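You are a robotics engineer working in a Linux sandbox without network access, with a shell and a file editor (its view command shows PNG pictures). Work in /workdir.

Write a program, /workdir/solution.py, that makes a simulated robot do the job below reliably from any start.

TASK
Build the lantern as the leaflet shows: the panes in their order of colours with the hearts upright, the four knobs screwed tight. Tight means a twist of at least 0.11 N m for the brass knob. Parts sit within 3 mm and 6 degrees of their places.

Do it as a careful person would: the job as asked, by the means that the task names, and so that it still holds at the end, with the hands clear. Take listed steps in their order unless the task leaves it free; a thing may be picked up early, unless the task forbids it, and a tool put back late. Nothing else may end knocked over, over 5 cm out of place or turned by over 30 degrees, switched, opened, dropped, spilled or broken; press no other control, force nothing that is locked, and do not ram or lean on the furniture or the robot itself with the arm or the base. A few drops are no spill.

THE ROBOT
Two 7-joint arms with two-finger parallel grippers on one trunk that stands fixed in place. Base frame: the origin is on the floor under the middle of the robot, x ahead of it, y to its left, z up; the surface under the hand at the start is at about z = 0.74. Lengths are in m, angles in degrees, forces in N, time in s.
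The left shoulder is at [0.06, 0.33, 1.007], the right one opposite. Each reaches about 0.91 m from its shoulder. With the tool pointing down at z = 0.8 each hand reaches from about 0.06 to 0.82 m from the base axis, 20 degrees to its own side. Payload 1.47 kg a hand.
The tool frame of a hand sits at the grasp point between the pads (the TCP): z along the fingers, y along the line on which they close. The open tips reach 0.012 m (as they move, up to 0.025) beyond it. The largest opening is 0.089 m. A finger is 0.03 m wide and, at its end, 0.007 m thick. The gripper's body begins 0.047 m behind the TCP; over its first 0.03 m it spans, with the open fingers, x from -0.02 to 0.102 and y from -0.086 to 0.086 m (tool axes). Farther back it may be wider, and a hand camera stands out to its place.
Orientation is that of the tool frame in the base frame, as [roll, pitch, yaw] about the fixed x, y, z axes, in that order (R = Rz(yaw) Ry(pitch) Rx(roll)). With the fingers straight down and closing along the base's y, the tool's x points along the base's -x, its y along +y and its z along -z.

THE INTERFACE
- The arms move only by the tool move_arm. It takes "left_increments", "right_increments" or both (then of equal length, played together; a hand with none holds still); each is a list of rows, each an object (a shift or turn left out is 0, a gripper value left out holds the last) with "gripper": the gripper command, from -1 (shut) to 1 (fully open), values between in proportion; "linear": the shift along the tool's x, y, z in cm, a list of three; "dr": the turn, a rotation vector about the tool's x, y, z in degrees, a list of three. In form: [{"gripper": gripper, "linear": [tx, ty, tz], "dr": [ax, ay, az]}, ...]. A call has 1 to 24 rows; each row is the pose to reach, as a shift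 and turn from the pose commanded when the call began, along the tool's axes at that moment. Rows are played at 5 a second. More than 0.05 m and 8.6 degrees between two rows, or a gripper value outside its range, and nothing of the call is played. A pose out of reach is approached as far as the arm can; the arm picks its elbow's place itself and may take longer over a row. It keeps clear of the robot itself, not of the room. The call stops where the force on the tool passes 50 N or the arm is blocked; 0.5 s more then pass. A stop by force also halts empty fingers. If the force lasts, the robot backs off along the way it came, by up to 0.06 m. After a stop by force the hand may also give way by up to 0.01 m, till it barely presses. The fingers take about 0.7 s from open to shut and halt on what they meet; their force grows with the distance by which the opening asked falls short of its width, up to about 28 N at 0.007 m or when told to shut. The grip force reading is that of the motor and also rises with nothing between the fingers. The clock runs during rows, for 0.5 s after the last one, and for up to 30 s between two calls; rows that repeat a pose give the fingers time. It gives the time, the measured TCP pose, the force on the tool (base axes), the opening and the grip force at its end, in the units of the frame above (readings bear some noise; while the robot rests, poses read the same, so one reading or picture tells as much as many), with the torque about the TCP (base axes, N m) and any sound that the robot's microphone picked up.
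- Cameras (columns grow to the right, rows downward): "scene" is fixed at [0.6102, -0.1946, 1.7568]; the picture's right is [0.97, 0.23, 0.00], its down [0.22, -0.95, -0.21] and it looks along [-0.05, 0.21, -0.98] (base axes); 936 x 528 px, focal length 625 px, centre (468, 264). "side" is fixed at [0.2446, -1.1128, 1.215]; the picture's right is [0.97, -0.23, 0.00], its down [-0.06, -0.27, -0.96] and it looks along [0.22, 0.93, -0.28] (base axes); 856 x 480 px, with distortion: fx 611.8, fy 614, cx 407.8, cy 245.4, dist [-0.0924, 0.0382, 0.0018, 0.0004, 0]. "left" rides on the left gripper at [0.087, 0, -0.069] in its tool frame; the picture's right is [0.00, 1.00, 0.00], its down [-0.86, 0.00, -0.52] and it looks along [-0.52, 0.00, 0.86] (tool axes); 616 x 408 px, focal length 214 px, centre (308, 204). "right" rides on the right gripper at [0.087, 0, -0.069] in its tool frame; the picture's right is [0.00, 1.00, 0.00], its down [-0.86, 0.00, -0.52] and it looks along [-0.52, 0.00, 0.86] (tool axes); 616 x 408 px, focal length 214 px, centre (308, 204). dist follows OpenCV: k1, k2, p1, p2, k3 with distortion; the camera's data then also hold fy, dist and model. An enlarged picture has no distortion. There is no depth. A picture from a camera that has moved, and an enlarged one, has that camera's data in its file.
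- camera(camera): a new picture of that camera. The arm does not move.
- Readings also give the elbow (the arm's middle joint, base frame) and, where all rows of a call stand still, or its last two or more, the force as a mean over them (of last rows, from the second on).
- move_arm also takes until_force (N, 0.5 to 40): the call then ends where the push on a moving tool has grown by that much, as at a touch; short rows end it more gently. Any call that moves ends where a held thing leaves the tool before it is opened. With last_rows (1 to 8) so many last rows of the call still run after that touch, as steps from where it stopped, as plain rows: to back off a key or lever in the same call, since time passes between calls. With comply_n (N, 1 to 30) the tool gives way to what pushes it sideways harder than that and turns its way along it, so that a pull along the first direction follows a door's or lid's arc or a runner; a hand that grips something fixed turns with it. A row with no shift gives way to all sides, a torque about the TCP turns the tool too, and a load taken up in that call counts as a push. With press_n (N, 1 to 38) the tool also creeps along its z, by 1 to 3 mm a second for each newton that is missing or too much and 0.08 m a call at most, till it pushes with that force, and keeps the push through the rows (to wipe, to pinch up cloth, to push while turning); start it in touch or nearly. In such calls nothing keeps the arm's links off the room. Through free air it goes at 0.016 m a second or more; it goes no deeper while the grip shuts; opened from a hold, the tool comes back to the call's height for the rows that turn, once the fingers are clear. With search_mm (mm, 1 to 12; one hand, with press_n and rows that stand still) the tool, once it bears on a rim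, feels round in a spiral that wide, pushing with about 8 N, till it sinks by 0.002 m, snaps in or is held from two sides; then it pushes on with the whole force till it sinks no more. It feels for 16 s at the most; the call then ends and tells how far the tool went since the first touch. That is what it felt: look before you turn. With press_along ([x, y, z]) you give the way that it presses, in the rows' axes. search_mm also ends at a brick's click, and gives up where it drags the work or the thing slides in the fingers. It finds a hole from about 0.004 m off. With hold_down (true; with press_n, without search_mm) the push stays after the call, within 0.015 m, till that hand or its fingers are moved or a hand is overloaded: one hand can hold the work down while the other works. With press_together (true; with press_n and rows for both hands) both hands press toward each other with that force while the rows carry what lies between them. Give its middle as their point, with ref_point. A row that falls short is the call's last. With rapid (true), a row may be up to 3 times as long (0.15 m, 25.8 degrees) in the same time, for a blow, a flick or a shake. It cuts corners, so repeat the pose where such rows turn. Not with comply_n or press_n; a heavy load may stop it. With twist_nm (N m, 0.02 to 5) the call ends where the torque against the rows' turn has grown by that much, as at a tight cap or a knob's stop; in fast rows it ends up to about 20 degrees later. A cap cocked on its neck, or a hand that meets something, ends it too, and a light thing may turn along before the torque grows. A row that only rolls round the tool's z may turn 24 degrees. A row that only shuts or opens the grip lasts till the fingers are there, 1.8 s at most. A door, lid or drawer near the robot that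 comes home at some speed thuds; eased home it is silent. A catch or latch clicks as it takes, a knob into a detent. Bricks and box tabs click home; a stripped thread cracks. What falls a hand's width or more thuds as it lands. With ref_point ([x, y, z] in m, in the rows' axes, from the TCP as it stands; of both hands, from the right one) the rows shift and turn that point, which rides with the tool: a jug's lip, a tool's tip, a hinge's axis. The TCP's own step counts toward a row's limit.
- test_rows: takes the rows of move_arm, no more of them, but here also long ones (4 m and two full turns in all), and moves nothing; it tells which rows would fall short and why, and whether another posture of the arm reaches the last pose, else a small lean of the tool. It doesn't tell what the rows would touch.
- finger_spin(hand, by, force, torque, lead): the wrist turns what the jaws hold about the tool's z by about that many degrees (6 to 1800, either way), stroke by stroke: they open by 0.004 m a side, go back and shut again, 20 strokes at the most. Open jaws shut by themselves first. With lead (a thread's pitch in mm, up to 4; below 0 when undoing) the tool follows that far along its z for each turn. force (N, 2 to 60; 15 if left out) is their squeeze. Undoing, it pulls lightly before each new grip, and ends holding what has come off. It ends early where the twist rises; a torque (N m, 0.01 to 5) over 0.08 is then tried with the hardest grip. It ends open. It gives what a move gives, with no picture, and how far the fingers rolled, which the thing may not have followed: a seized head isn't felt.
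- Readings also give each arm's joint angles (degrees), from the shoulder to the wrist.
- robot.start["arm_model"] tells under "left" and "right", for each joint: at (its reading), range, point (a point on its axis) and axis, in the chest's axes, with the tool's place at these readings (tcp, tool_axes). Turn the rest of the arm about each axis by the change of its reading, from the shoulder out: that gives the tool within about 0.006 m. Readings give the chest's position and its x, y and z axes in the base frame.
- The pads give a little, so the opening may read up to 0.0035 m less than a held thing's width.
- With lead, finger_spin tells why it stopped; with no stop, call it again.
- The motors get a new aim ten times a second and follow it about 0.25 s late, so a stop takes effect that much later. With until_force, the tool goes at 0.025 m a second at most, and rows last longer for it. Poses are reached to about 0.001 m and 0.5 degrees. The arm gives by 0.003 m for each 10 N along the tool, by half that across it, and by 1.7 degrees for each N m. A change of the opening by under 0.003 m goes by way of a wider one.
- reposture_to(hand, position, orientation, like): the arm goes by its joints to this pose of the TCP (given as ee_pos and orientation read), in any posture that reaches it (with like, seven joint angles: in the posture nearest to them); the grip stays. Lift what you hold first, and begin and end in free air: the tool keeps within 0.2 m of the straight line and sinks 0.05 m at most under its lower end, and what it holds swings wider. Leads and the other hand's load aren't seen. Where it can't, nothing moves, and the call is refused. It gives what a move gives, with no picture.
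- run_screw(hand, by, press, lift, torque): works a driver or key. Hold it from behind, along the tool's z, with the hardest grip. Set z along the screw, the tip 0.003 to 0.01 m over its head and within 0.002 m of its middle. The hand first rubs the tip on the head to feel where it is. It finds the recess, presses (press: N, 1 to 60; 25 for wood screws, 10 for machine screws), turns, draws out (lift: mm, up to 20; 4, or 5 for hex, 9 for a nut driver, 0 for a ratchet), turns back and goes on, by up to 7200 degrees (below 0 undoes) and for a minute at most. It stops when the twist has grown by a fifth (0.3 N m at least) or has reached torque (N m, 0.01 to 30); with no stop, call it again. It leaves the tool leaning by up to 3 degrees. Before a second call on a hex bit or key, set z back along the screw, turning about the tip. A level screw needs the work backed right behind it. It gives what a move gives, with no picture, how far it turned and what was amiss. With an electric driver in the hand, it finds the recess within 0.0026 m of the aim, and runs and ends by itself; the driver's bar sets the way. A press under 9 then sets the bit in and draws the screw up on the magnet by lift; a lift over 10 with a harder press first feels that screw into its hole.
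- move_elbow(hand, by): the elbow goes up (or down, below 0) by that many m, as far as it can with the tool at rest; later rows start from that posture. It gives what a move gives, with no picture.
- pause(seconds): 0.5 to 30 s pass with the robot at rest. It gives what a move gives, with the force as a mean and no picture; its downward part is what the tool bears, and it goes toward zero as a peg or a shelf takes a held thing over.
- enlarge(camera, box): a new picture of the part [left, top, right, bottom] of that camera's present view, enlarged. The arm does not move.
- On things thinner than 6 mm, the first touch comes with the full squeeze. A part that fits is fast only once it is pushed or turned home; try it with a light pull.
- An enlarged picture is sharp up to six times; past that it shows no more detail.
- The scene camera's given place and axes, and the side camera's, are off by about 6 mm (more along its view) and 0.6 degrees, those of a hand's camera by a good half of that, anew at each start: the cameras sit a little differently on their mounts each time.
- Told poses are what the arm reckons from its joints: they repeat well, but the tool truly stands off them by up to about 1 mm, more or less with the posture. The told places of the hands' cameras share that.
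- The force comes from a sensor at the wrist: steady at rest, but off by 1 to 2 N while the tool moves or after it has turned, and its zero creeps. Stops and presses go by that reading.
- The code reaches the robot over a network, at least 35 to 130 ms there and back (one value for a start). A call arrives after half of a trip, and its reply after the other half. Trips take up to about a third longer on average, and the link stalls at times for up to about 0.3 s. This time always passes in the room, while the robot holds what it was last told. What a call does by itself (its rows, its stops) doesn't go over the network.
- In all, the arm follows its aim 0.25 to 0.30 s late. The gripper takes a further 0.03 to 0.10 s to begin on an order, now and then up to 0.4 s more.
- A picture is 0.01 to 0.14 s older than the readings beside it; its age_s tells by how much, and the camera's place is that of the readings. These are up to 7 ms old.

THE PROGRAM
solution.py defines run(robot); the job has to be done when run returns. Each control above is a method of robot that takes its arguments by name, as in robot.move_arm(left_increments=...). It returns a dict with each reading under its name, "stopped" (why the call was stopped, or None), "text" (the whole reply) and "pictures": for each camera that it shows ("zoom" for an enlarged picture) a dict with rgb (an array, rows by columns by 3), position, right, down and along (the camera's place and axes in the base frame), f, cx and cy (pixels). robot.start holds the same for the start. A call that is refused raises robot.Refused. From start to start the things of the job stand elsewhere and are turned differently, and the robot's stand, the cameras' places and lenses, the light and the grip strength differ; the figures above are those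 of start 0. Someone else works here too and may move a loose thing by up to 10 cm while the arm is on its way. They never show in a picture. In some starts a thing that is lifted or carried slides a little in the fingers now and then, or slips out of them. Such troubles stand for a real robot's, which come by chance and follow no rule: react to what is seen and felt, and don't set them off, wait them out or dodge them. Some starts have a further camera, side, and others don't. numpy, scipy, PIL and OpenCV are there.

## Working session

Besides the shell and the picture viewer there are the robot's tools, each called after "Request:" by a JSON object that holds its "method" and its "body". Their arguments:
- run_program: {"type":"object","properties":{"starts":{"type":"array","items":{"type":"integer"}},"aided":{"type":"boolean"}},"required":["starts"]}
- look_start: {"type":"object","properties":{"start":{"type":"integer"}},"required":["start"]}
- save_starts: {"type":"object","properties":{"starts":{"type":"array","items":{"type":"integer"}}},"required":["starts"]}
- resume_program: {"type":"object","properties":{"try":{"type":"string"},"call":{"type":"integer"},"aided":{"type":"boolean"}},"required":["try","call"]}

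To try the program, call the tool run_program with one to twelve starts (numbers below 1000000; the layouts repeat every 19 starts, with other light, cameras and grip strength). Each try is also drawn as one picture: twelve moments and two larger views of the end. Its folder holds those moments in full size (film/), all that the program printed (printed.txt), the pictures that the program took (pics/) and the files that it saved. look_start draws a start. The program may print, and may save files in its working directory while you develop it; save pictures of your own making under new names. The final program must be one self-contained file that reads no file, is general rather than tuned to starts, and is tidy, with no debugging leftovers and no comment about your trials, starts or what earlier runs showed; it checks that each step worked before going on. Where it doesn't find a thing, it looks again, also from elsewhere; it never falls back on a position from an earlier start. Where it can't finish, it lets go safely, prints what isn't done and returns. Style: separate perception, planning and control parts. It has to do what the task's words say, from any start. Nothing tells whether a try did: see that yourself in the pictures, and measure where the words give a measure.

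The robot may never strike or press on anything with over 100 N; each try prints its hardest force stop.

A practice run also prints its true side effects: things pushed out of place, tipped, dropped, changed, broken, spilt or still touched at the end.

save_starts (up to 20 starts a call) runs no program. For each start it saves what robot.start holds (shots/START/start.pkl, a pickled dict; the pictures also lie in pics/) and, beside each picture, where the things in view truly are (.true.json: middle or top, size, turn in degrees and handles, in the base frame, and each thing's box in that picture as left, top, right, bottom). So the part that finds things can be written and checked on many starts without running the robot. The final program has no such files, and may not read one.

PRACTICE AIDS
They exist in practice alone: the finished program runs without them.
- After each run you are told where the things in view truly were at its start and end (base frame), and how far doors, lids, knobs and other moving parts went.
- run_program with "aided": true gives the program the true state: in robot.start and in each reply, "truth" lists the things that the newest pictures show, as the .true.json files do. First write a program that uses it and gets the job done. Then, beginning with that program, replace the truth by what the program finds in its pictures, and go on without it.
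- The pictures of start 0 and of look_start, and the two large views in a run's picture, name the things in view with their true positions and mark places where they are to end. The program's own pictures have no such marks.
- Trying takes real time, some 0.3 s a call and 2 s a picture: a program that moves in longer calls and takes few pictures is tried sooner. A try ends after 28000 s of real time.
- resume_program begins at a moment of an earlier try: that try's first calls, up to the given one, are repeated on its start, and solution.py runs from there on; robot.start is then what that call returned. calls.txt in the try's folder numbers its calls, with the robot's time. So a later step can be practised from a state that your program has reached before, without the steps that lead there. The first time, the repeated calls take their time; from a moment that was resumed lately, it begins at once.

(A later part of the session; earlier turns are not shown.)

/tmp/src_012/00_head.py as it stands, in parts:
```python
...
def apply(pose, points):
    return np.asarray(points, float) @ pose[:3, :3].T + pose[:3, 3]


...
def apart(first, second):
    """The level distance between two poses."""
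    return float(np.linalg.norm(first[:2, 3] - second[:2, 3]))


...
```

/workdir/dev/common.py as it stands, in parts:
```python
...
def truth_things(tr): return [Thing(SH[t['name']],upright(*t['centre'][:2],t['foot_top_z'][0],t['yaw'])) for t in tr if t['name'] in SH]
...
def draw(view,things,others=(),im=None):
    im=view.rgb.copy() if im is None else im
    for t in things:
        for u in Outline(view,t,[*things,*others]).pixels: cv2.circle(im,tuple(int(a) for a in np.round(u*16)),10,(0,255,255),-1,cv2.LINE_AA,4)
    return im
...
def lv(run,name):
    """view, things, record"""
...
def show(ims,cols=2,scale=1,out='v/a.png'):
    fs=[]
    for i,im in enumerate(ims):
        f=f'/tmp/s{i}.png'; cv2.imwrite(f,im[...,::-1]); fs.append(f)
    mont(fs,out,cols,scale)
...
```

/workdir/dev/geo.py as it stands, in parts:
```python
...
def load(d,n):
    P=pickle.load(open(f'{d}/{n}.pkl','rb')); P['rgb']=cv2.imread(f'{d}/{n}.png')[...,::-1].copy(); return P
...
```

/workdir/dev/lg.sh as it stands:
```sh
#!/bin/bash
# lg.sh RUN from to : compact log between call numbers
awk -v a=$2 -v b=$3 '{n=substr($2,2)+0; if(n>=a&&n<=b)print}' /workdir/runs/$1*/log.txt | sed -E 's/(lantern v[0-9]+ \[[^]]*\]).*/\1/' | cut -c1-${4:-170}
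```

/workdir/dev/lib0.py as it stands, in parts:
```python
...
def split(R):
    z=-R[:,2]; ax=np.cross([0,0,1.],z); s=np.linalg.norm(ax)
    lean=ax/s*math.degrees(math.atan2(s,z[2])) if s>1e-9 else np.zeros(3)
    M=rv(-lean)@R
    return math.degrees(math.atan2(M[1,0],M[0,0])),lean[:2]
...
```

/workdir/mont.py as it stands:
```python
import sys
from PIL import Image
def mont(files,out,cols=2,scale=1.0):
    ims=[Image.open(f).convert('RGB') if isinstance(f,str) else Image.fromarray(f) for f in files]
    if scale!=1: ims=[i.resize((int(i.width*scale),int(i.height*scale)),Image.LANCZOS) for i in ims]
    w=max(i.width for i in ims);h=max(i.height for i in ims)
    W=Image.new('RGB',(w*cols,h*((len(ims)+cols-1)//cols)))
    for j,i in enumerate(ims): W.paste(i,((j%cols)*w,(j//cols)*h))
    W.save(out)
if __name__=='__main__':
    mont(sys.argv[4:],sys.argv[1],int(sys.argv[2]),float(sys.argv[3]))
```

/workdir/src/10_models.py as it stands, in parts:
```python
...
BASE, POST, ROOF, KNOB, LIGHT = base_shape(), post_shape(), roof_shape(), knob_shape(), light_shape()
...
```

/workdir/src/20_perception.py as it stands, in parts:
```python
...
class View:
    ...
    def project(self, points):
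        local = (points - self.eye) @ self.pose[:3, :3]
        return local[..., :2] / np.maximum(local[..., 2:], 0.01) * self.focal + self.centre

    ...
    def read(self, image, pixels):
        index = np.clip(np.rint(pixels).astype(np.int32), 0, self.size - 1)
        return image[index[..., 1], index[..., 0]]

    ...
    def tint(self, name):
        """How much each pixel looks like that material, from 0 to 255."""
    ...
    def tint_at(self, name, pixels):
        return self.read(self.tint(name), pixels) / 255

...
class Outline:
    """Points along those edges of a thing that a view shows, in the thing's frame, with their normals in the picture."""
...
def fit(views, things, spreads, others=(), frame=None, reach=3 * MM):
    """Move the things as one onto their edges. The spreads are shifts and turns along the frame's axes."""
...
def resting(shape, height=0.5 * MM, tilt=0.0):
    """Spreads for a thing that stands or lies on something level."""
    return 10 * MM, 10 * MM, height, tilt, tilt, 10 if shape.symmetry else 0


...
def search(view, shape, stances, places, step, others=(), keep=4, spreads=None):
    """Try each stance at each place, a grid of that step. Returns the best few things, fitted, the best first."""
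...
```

View /workdir/v/a.png

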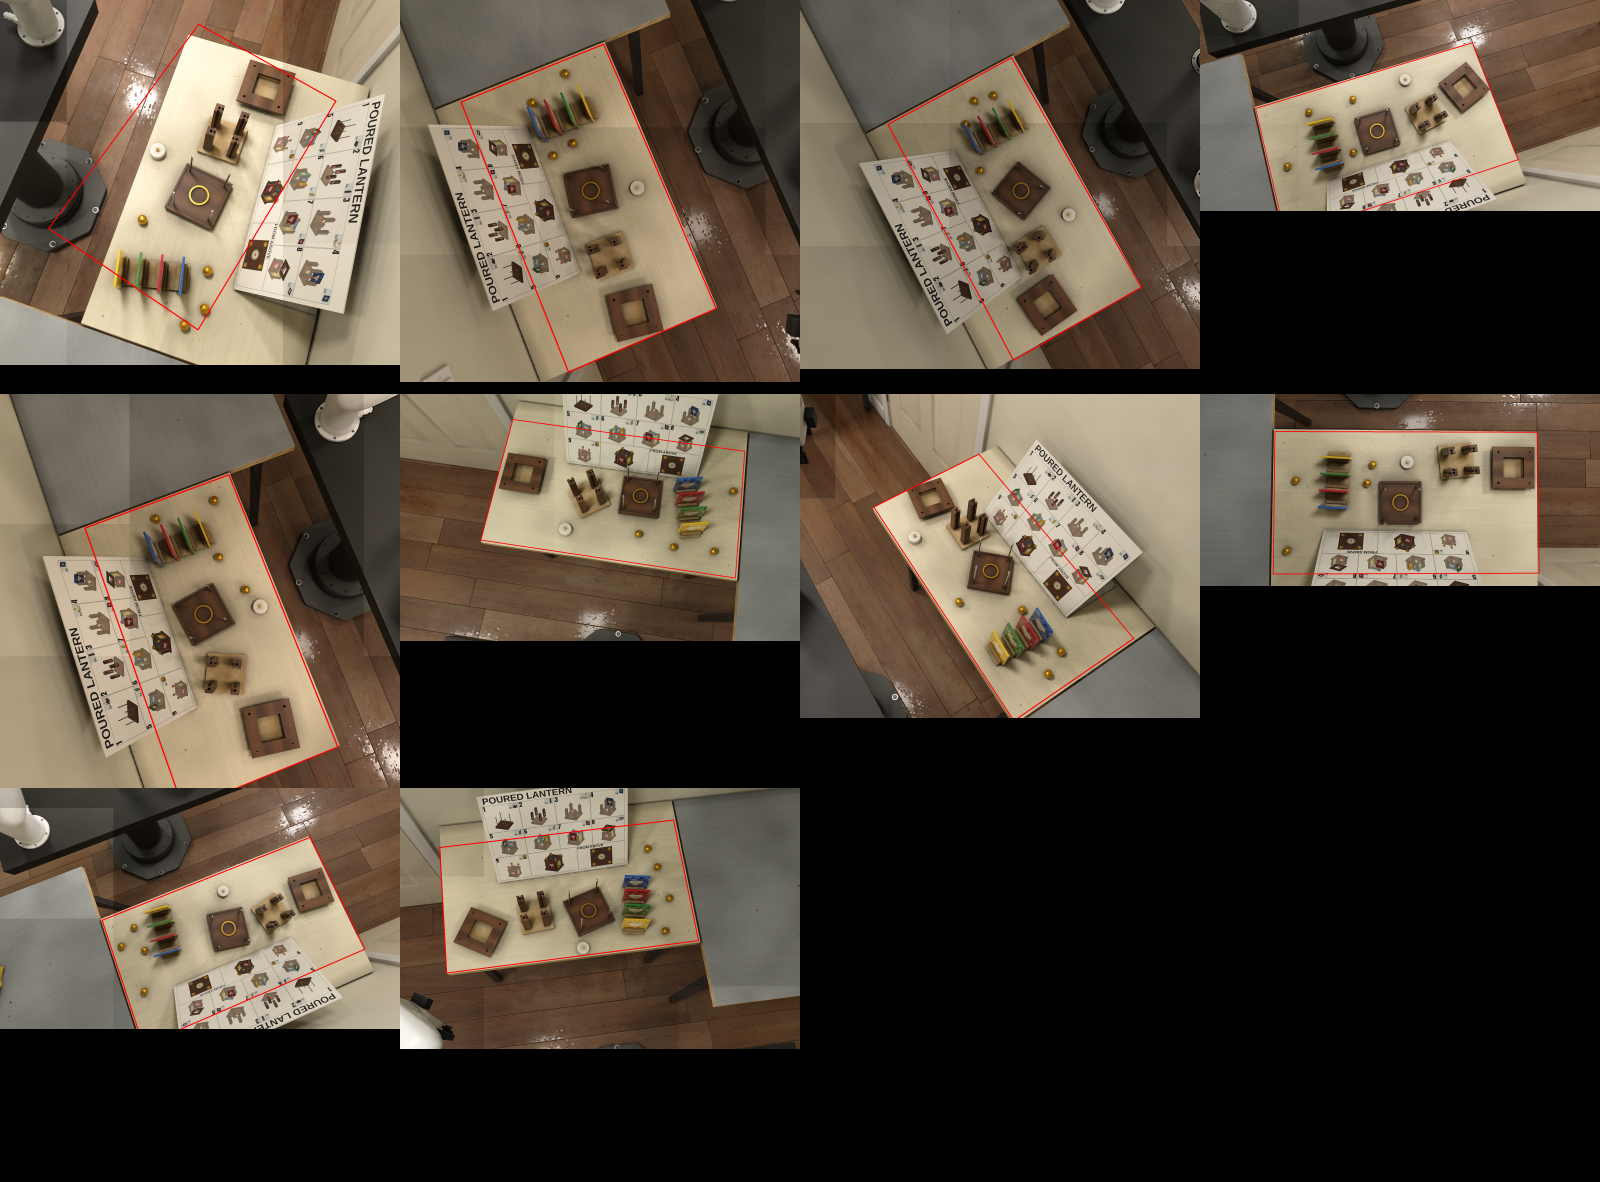

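```bash
cd /workdir && grep -B4 -A2 TROUBLE runs/017_start116/log.txt | cut -c1-170; echo; grep -B3 -A3 "TROUBLE the knob [hi]" runs/017_start119/log.txt | cut -c1-170; echo; grep "stock\|seek" runs/017_start120/log.txt | cut -c1-300; echo; dev/lg.sh 017_start121 122 230 170 | grep -v "settle\|feel F\|sits"; grep -h "twists" runs/017_*/log.txt | sed 's/\/ | //g' | cut -c12-; grep -h steady runs/017_*/log.txt | cut -c12-
```

```text
 142 #66 lantern v015 [-0.03 0.06 0.38|0.02 0.07 -0.10] 0.99 1.00
 142 #66 sits True v015 [-0.3  0.8 -0.9] 1.00
 142 #66 ===== install back right post
 146 #68 refind v016 post [635.7 226.3 751.1|0.3 0.2 44.0] 0.66 [-3.4  9.5 -0.9]
 150 #70 TROUBLE the post has moved
 159 #76 pin_down v018 v019 post [635.7 226.3 751.1|0.3 0.2 44.0] 0.00 -> post [638.4 218.1 752.4|-0.0 -0.0 -178.2] 0.97 tilt 0
 175 #78 refind v020 post [576.1 274.4 751.8|-0.3 -0.1 -87.3] 0.86 [-0.5  0.2 -0.2]
--
1134 #553 roll False 316 -> j7 -148 j3 53 [605.5  25.3 895.8] F [-1.9 -2.8  0.3] tw 0.06
1139 #556 lantern v097 [-0.19 -0.02 -0.30|0.03 0.08 -0.20] 0.00 0.00 0.00 0.00 0.00 0.73 0.00 0.00 0.00 0.00 0.78 0.77 0.16 0.72 0.92
1190 #602 lantern v098 [0.23 0.05 -0.36|0.03 0.06 -0.26] 0.00 0.00 0.00 0.00 0.00 0.68 0.00 0.00 0.00 0.00 0.77 0.77 0.16 0.86 0.80
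1242 #649 lantern v099 None None
1242 #649 TROUBLE the lantern is not where it was seen
1264 #665 lantern v100 [-1.26 -0.14 0.03|0.08 -0.05 -1.20] 0.91 0.00 0.00 0.00 0.00 0.80 0.00 0.00 0.00 0.00 1.00 0.90 0.98 0.82 1.00
1264 #665 stock 

 822 #405 sits True v069 [-0.2 -0.2  0.2] 0.92
 822 #405 ===== install front left knob
 826 #407 refind v070 knob [639.7 -280.9 739.9|0.2 -0.1 -0.0] 0.98 [ 0.1  1.2 -0.1]
 829 #409 TROUBLE the knob has moved
 838 #415 pin_down v072 v073 knob [639.7 -280.9 739.9|0.2 -0.1 -0.0] 0.00 -> None None
 838 #415 TROUBLE the knob is not where it was seen
 845 #430 lantern v074 [-0.03 -0.38 0.88|-0.02 0.14 -0.02] 0.93 0.00 0.00 0.37 0.27 0.91 0.00 0.00 0.00 0.00 0.97 0.91 0.93 0.87
 845 #430 stock knob 670 -230 0.93
 845 #430 seek True v074 knob [670.0 -229.7 740.0|-0.0 0.0 0.0] 0.93

  62 #36 stock roof  618 355 0.89; post 690 225 0.95; post 630 226 0.95; post 629 167 0.95; post 689 165 0.95; blue  645 -183 0.75; green 555 -177 0.80; yello 509 -175 0.73; knob 646 -111 1.00; knob 664 -266 0.97; knob 502 5 0.96; knob 595 -296 0.90; tea l 502 260 0.96
 505 #254 stock roof  618 355 0.89; red p 599 -180 0.83; knob 646 -111 1.00; knob 509 119 0.98; knob 664 -266 0.97; knob 595 -296 0.90
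 505 #254 seek True v047 red pane [605.6 -177.5 744.1|1.1 -2.6 86.2] 0.00

 293 #129 took left post [518.3 214.4 752.4|0.0 0.0 -174.1] 0.00 cost 1.3 w 20.0 j3 20
 296 #130 SOUND thud
 296 #130 STOP stopped in row 16 (left hand): the held thing left the tool; the commanded pose is now the measured one
 298 #131 TROUBLE the post slipped out of the fingers
 306 #143 lantern v029 [-0.50 1.05 0.20|-0.06 0.09 -0.17]
 306 #143 stock roof  506 407 0.99; post 508 204 0.94; blue  613 -110 0.68; green 523 -105 0.72; yello 478 -103 0.84; red p 567 -123 0.50; knob 552 -21 1.00; knob 498 -5 
 306 #143 seek True v029 post [507.8 203.8 752.0|-0.0 0.0 -159.6] 0.94
 323 #147 refind v030 post [507.2 203.5 751.1|-0.0 -0.1 -159.2] 0.92 [-0.6 -0.3 -0.9]
 336 #153 took right post [507.1 203.1 751.9|0.0 -0.1 -159.0] 0.00 cost 0.9 w 20.0 j3 5
 342 #155 inhand v032 d [-0.6 -0.2 -0.9] [ 0.2 -0.1  0. ] 0.91
 342 #155 lantern v032 [0.42 -0.22 -0.03|0.04 0.12 0.56]
 355 #159   feel True off [-0.2  0.3  2.6] F [-0.1  0.1  0.4] w 20.0
 358 #162 lantern v033 [0.04 0.62 0.15|0.12 0.05 -0.17]
 358 #162 ===== install tea light
 370 #169 refind v034 tea light [650.3 379.6 739.7|-0.2 -0.4 0.0] 0.98 [-2.   0.5 -0.3]
 373 #171 TROUBLE the tea light has moved
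 382 #177 pin_down v036 v037 tea light [650.3 379.6 739.7|-0.2 -0.4 0.0] 0.00 -> None None
 382 #177 TROUBLE the tea light is not where it was seen
 392 #189 lantern v038 [-0.15 -0.16 0.26|-0.10 0.08 -0.71]
 392 #189 stock roof  506 407 0.99; blue  613 -110 0.68; green 523 -105 0.73; yello 478 -103 0.85; red p 567 -124 0.50; knob 552 -21 1.00; knob 498 -5 1.00; knob 749 -254
 392 #189 seek True v038 tea light [607.5 453.2 740.0|-0.0 0.0 0.0] 0.97
 408 #193 refind v039 tea light [605.1 452.9 739.6|-0.2 -0.4 0.0] 0.98 [-2.3 -0.3 -0.4]
 420 #199 took left tea light [605.2 453.0 740.4|-0.3 -1.0 0.0] 0.00 cost 1.6 w 37.2 j3 6
 427 #202 inhand v041 d [-0.5  0.1 -0.5] [-0.  0. -0.] 0.85
 427 #202 lantern v041 [0.42 -0.70 -0.39|0.13 -0.00 0.24]
 439 #206   feel True off [ 0.3 -0.5  4.1] F [0.  0.  0.3] w 37.2
 442 #209 lantern v042 [-0.25 -0.13 0.11|0.09 0.01 0.06]
 442 #209 ===== install blue pane
 446 #211 refind v043 blue pane [616.2 -110.4 749.2|-0.0 -0.4 86.9] 0.94 [ 2.7 -0.1 -0.8]
 458 #217 took left blue pane [614.8 -109.9 750.5|-0.0 -0.0 86.8] 0.00 cost 2.8 w 4.8 j3 12
 463 #219 inhand v045 d [-0.9  0.  -0.3] [0.  0.3 0.5] 0.92
 463 #219 lantern v045 [0.22 0.43 -0.12|0.07 -0.01 -0.09]
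 463 #219 grooves [ 38.7   0.3 100. ] [-39.1  -0.1 100. ]
 488 #230   feel True off [ 0.2 -0.6  2.5] F [-0.3  0.3  0.4] w 4.8
wists | | | | 8 10 13 11 16 16 16 9 5 / 15 14 16 22 idle -2.0 helper [-0.2 -0.2  0.7]
wists 10 9 11 11 13 14 14 8 14 14 14 9 13 12 13 6 idle -1.8 helper [ 0.2 -0.4 -0.1]
wists 5 11 9 14 12 14 17 14 / 14 14 17 20 8 19 18 10 15 11 19 16 15 16 15 19 idle 0.1 helper [ 0.1 -0.3 -0.1]
wists 14 16 17 18 / 16 17 12 18 17 16 17 13 19 12 13 21 19 26 idle 0.4 helper [1.1 1.3 2.3]
wists | | | | 12 11 14 18 9 14 14 / 16 15 11 17 12 18 19 13 19 11 15 11 14 18 10 18 idle -0.3 helper [-0.5 -0.1  0.7]
wists 6 10 7 8 11 10 11 16 17 18 10 15 16 7 20 13 idle -0.3 helper [ 0.  -0.6  0.5]
wists / 9 10 8 10 10 13 6 13 10 3 11 7 7 12 10 7 9 6 11 5 7 9 5 12 2 11 10 5 11 7 13 5 11 3 9 12 8 13 7 13 10 17 / 13 15 7 14 11 14 12 8 12 6 13 3 12 8 11 10 9 13 2 9 4 8 7 9 11 7 13 0 10 7 7 9 3 12 5 15 2 12 13 10 12 9 13 11 15 5 14 12 10 14 0 13 3 12 7 3 5 -4 13 10 16 6 16 7 14 11 1 3 7 9 -3 8 10 4 8 -2 8 13 8 19 13 21 idle -1.4 helper [-0.1  0.4  1.1]
wists 6 11 / 13 17 7 10 13 2 11 10 16 19 16 idle -1.4 helper [ 0.8 -0.1  1.7]
wists | | | | 12 11 11 16 19 14 15 / 18 13 10 17 9 16 14 13 17 13 22 10 19 12 14 16 idle -0.4 helper [-0.1  0.1  0.3]
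wists 5 12 13 11 13 16 19 8 14 11 / 11 19 8 22 14 13 14 9 16 9 3 21 11 21 idle -0.4 helper [-0.2  0.2 -0.1]
wists -2 8 9 9 11 8 8 15 / 16 16 12 14 15 15 16 15 14 15 8 18 9 16 12 13 15 11 18 idle 0.1 helper [ 0.1 -0.4  0.2]
wists 6 0 13 / 12 13 10 15 8 13 5 9 8 14 17 18 18 18 15 19 idle 0.1 helper [-0.8 -1.4  2.6]
wists | | | | 9 10 10 8 6 9 6 9 7 6 6 7 5 4 4 3 8 7 9 7 5 8 6 6 4 6 9 8 8 7 8 7 5 6 4 8 7 9 13 14 11 4 13 6 8 -4 2 18 18 12 18 18 12 25 idle -0.9 helper [-0.3  0.6  0.9]
wists 7 7 9 9 7 8 10 8 7 6 5 5 5 6 3 3 10 11 12 14 16 14 17 idle -2.4 helper [-0.3  0.5  0.5]
wists 1 12 13 17 7 12 12 / 15 13 16 13 11 14 11 8 12 7 13 9 9 3 9 17 10 16 16 18 12 14 idle -0.4 helper [-0.1 -0.4  0.2]
wists 8 11 13 9 15 16 8 17 10 / 7 6 2 10 11 3 12 12 15 20 24 idle -0.1 helper [0.9 0.7 1.8]
wists | | | | 9 13 11 13 13 17 20 14 / 15 17 25 18 idle 0.4 helper [-0.2  0.2  0.5]
wists 9 4 8 9 4 12 11 14 16 / 17 13 18 16 25 idle 0.4 helper [-0.2 -0.4  0. ]
wists 9 11 15 15 17 20 19 idle -0.4 helper [-0.2  0.   0.5]
wists 12 14 / 17 19 19 16 22 idle 0.1 helper [-0.3 -0.1  0.6]
wists | | | | 10 14 16 15 20 16 22 idle 0.2 helper [-0.3  0.   1.1]
wists 10 12 10 13 13 15 9 16 / 3 5 18 17 5 5 11 5 12 16 11 19 14 20 25 idle 0.1 helper [0.4 0.1 0.5]
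wists 6 1 8 12 11 14 16 9 18 17 / 18 21 22 14 idle 0.6 helper [-0.2  0.3  0.3]
wists 9 12 15 18 12 15 19 18 25 idle 0.1 helper [-0.1  0.7  0.6]
teady right [530.0 -5.5 892.2|53.8 -11.2 -101.8] [ 0.5 -0.3  0.3] F [-1.6 -0.7  5.6]
teady left [558.1 111.7 892.2|-53.1 14.5 74.7] [0.3 0.3 0.2] F [-3.3  1.5  8. ]
teady right [568.5 -2.0 892.2|51.5 19.3 -69.4] [0.6 0.4 0.1] F [-0.9 -1.4  7.4]
teady left [532.6 113.7 892.2|-52.7 -15.6 106.5] [ 0.5  0.2 -0.6] F [-1.4  0.   5. ]
teady left [533.7 113.2 892.2|-53.3 -13.8 104.5] [-0.3  0.3 -0.5] F [-1.4  0.5  4.7]
teady right [569.2 -44.1 892.2|55.0 -0.6 -90.6] [0.1 0.5 0.1] F [-2.4 -0.9  7.4]
teady left [578.9 77.7 892.2|-54.7 5.9 83.9] [ 0.2  0.3 -0. ] F [-1.1  0.6  4.6]
teady right [550.4 -76.3 892.2|55.0 1.1 -88.9] [ 0.5 -0.3 -0.2] F [-2.  -0.9  8. ]
teady left [555.4 48.4 892.2|-54.9 2.4 87.5] [ 0.1  0.1 -0.3] F [-2.4  1.2  8. ]
teady right [541.4 -32.2 892.2|39.2 -38.5 -134.5] [ 0.3  0.  -0.6] F [-1.9 -1.5  7. ]
teady left [623.2 55.9 892.2|-44.4 32.4 53.9] [-0.1 -0.9 -0.3] F [-1.9  1.5  7.4]
teady right [583.1 -1.4 892.2|55.0 0.7 -89.3] [0.5 0.2 0.3] F [-2.  -1.   7.1]
teady left [600.1 113.8 892.2|-53.1 14.3 75.0] [ 0.1  0.5 -0.3] F [-2.8  1.4  7.9]
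```

```bash
cd /workdir && cat > dev/knobs.py <<'E'
import pickle,sys,re,numpy as np,glob
for run in sys.argv[1:]:
    d=glob.glob(f'/workdir/runs/{run}*')[0]; V=pickle.load(open(d+'/views.pkl','rb')); on=False
    for l in open(d+'/log.txt'):
        if '===== tighten' in l: on=True; print('\n'+run[4:],l[18:].strip(),end=': ')
        if not on: continue
        m=re.search(r'lantern (v\d+)',l)
        if m and V[m.group(1)]['side'] and V[m.group(1)]['truth']:
            r=V[m.group(1)]; K=[t for t in r['truth'] if t['name']=='brass knob']; R=[t for t in r['truth'] if t['name']=='roof frame'][0]
            k=min(K,key=lambda t:np.hypot(*(t['centre'][:2]-r['tool'][:2,3])))
            print('[%d r%d z%d]'%((R['yaw']-k['yaw'])%360,R['yaw'],round(k['centre'][2]*1000)-879),end=' ')
        m=re.search(r'roll (\w+) (\d+) -> j7 (-?\d+)',l)
        if m: print(m.group(2) if m.group(1)=='False' else 'STOP@%d'%((int(m.group(2))-168-int(m.group(3)))/.94),end=' ')
        if 'twists' in l: print('\n     ',re.sub(r'^(/ \| ){4}','',l.split('twists ')[1].strip().replace('| | | | ','')),end=' ')
E
python3 dev/knobs.py 017_start116 017_start119 017_start115
```

```text
start116 ghten back left knob: [359 r-159 z4] [359 r-159 z4] 335 [333 r-159 z3] 320 [292 r-160 z3] 320 [252 r-160 z2] 320 [212 r-160 z1] 320 [172 r-160 z0] STOP@277 [116 r-161 z0] 
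      / | / | 12 11 14 18 9 14 14 / 16 15 11 17 12 18 19 13 19 11 15 11 14 18 10 18 idle -0.3 helper [-0.5 -0.1  0.7] [128 r-162 z0] 
start116 ghten front left knob: [189 r-162 z4] [189 r-162 z4] 336 [166 r-162 z3] 330 [136 r-162 z3] 331 [107 r-162 z2] 330 [76 r-162 z1] 331 [47 r-162 z0] STOP@215 
      / | / | 6 10 7 8 11 10 11 16 17 18 10 15 16 7 20 13 idle -0.3 helper [ 0.  -0.6  0.5] [329 r-163 z0] 
start116 ghten back right knob: [134 r-163 z4] [134 r-163 z4] 335 [107 r-164 z3] 317 [64 r-164 z3] 317 [22 r-164 z2] 317 [338 r-164 z1] 316 [295 r-164 z1] 316 [251 r-164 z0] [320 r-165 z0] [325 r-165 z0] [325 r-165 z0] [325 r-165 z0] [325 r-165 z0] STOP@1 [327 r-170 z0] STOP@2 
      / | / | / 9 10 8 10 10 13 6 13 10 3 11 7 7 12 10 7 9 6 11 5 7 9 5 12 2 11 10 5 11 7 13 5 11 3 9 12 8 13 7 13 10 17 / 13 15 7 14 11 14 12 8 12 6 13 3 12 8 11 10 9 13 2 9 4 8 7 9 11 7 13 0 10 7 7 9 3 12 5 15 2 12 13 10 12 9 / | 13 11 15 5 14 12 10 14 0 13 3 12 7 3 5 -4 / | 13 10 16 6 16 7 14 11 1 3 7 9 -3 8 10 4 8 -2 8 13 8 19 13 21 idle -1.4 helper [-0.1  0.4  1.1] [329 r-179 z0] 
start116 ghten front right knob: [322 r-179 z4] [322 r-179 z4] 336 [297 r-179 z3] 319 [256 r-179 z3] 320 [215 r-179 z2] 319 [174 r-179 z1] 320 [134 r-179 z0] STOP@319 [92 r179 z0] 
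      / | / | 6 11 / 13 17 7 10 13 2 11 10 16 19 16 idle -1.4 helper [ 0.8 -0.1  1.7] [101 r174 z0] 
start119 ghten back left knob: [298 r-89 z4] [298 r-89 z4] STOP@107 [173 r-89 z4] STOP@112 [6 r-90 z4] STOP@113 [192 r-89 z3] 324 [156 r-89 z2] 315 [110 r-89 z2] 315 [64 r-90 z1] 315 [19 r-90 z0] STOP@198 [276 r-90 z0] STOP@1 
      / | 9 10 10 8 6 9 6 9 7 6 6 7 5 4 4 3 / | 8 7 9 7 5 8 6 6 4 6 / | 9 8 8 7 8 7 5 6 4 / | / | / | / | / | 8 7 9 13 14 11 4 13 6 8 -4 2 / | 18 18 12 18 18 12 25 idle -0.9 helper [-0.3  0.6  0.9] [281 r-90 z0] 
start119 ghten front left knob: [122 r-90 z4] [121 r-91 z4] STOP@109 [354 r-91 z3] 328 [322 r-91 z3] 324 [286 r-91 z2] 324 [249 r-92 z1] 325 [213 r-92 z1] 325 [178 r-92 z0] STOP@23 
      / | 7 7 9 9 7 8 10 8 7 6 5 5 5 6 3 3 / | / | / | / | / | / | 10 11 12 14 16 14 17 idle -2.4 helper [-0.3  0.5  0.5] [248 r-92 z0] 
start119 ghten back right knob: [138 r-92 z4] [138 r-92 z4] 336 [113 r-92 z3] 315 [68 r-92 z3] 316 [24 r-92 z2] 316 [339 r-92 z1] 315 [295 r-92 z0] STOP@274 [243 r-94 z0] 
      / | / | 1 12 13 17 7 12 12 / 15 13 16 13 11 14 11 8 12 7 13 9 9 3 9 17 10 16 16 18 12 14 idle -0.4 helper [-0.1 -0.4  0.2] [256 r-100 z0] 
start119 ghten front right knob: [80 r-100 z4] [80 r-100 z4] 336 [56 r-100 z3] 327 [23 r-100 z3] 326 [350 r-100 z2] 327 [316 r-100 z1] 327 [283 r-100 z0] STOP@273 [200 r-102 z0] 
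      / | / | 8 11 13 9 15 16 8 17 10 / 7 6 2 10 11 3 12 12 15 20 24 idle -0.1 helper [0.9 0.7 1.8] [201 r-108 z0] 
start115 ghten back left knob: [174 r-101 z4] [174 r-101 z4] 336 [149 r-101 z3] 316 [105 r-101 z3] 316 [61 r-101 z2] 316 [16 r-101 z1] 316 [332 r-101 z0] STOP@262 [282 r-101 z0] 
      / | / | 8 10 13 11 16 16 16 9 5 / 15 14 16 22 idle -2.0 helper [-0.2 -0.2  0.7] [294 r-103 z0] 
start115 ghten front left knob: [73 r-103 z4] [75 r-102 z4] 336 [50 r-102 z3] 331 [21 r-102 z3] 331 [353 r-102 z2] 331 [323 r-102 z1] 331 [294 r-103 z0] STOP@188 
      / | / | 10 9 11 11 13 14 14 8 14 14 14 9 13 12 13 6 idle -1.8 helper [ 0.2 -0.4 -0.1] [216 r-106 z0] 
start115 ghten back right knob: [68 r-106 z4] [68 r-106 z4] 335 [44 r-106 z3] 315 [358 r-106 z3] 314 [312 r-106 z2] 316 [268 r-106 z1] 315 [223 r-106 z0] STOP@263 [185 r-107 z0] 
      / | / | 5 11 9 14 12 14 17 14 / 14 14 17 20 8 19 18 10 15 11 19 16 15 16 15 19 idle 0.1 helper [ 0.1 -0.3 -0.1] [205 r-108 z0] 
start115 ghten front right knob: [259 r-108 z4] [259 r-108 z4] 336 [235 r-108 z3] 320 [195 r-109 z3] 321 [155 r-109 z2] 321 [115 r-109 z1] 321 [76 r-109 z0] STOP@305 [35 r-110 z0] 
      / | / | 14 16 17 18 / 16 17 12 18 17 16 17 13 19 12 13 21 19 26 idle 0.4 helper [1.1 1.3 2.3] [41 r-116 z0] 
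```

```bash
cd /workdir && grep -n "truth" dev/x1.py | head -5; grep -A14 "tighten back left" runs/017_start119/log.txt | grep roll; grep -h "refind" runs/017_*/log.txt | awk '{s=$0; sub(/.*\] /,"",s)} {print}' | grep -E "None|\] 0\.[67]" | cut -c1-120; python3 - <<'E'
exec(open('/workdir/dev/common.py').read())
ims=[]
for run,n in (('017_start114',16),('017_start116',16),('017_start119',20)):
    v,T,r=lv(run,n); TT=[t for t in truth_things(r['truth']) if t.shape is POST]; t=min(TT,key=lambda t:np.linalg.norm(v.project(t.middle)-v.size/2))
    oth=[x for x in T if apart(x.pose,t.pose)>.01]; f=fit([v],[t],resting(POST),oth)[0]; o=Outline(v,f,oth)
    print(f.support,o.share_seen,v.white,v.tint_at('wood',v.project(apply(f.pose,POST.core))).mean())
    ims+=[draw(v,[f],oth),np.dstack([v.tint('wood')]*3)]
show(ims[::2]+ims[1::2],3,.8)
E
```

```text
5:        r=link.call('enlarge',camera='left',box=[0,0,600,400]); T=r['truth']
 944 #483 roll True 335 -> j7 66 j3 14 [593.6  28.1 896. ] F [-2.7  1.2  0.2] tw 0.09
 973 #506 roll True 322 -> j7 48 j3 17 [594.5  28.5 896.8] F [-2.2  1.1  0.5] tw 0.08
 147 #68 refind v016 post [648.2 145.8 751.2|0.3 0.4 39.8] 0.65 [-1.8  7.9 -0.8]
 359 #167 refind v036 blue pane [627.5 -183.0 749.8|-0.1 -0.2 102.0] 0.70 [ 0.1  0.5 -0.2]
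 262 #122 refind v027 None 
 370 #166 refind v038 blue pane [692.5 -135.3 749.8|-0.0 -0.0 90.5] 0.75 [ 2.1 -0.3 -0.2]
 459 #210 refind v046 yellow pane [556.8 -136.4 749.7|-0.0 0.3 90.7] 0.74 [ 1.3 -0.4 -0.3]
 503 #232 refind v050 red pane [646.7 -135.7 749.9|-0.1 0.1 90.7] 0.74 [ 1.2 -0.5 -0.1]
 146 #68 refind v016 post [635.7 226.3 751.1|0.3 0.2 44.0] 0.66 [-3.4  9.5 -0.9]
 156 #70 refind v016 None 
 535 #251 refind v045 red pane [609.5 -142.4 749.6|-0.1 0.3 87.4] 0.75 [ 0.5  1.3 -0.4]
 422 #195 refind v040 yellow pane [521.8 -152.5 750.1|0.1 -0.3 91.1] 0.66 [-0.7  1.4  0.1]
 473 #221 refind v044 red pane [611.2 -149.7 749.8|0.0 0.2 91.3] 0.76 [-1.5  1.3 -0.2]
 221 #105 refind v020 None 
 431 #201 refind v037 blue pane [703.2 -161.5 749.7|0.0 -0.2 103.1] 0.79 [ 0.   0.7 -0.3]
 371 #176 refind v035 blue pane [644.7 -183.6 749.7|-0.1 -0.1 86.0] 0.66 [ 0.1 -0.2 -0.3]
 458 #221 refind v043 yellow pane [509.3 -173.0 750.0|-0.1 0.3 86.1] 0.67 [-0.  2. -0.]
 552 #269 refind v051 red pane [595.6 -178.1 749.9|0.8 1.8 85.8] 0.71 [-5.2  0.8 -0.2]
 184 #83 refind v019 None 
 466 #204 refind v046 yellow pane [493.7 -0.8 749.5|-0.1 0.2 84.7] 0.73 [-4.4 -0.5 -0.5]
 511 #226 refind v050 red pane [591.7 -9.9 750.2|-0.0 0.1 84.6] 0.66 [ 3.9 -0.3  0.2]
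 370 #170 refind v037 blue pane [696.9 -68.0 749.8|0.0 -0.2 80.9] 0.67 [ 1.3  2.2 -0.2]
0.9493864771954519 0.9278024737195617 [1.08 1.   0.82] 0.79
0.9832321146361173 0.9290488494128184 [1.03 1.   0.83] 0.7586274509803921
0.9802191739293207 0.9256565359557147 [1.08 1.   0.8 ] 0.7627450980392156
```

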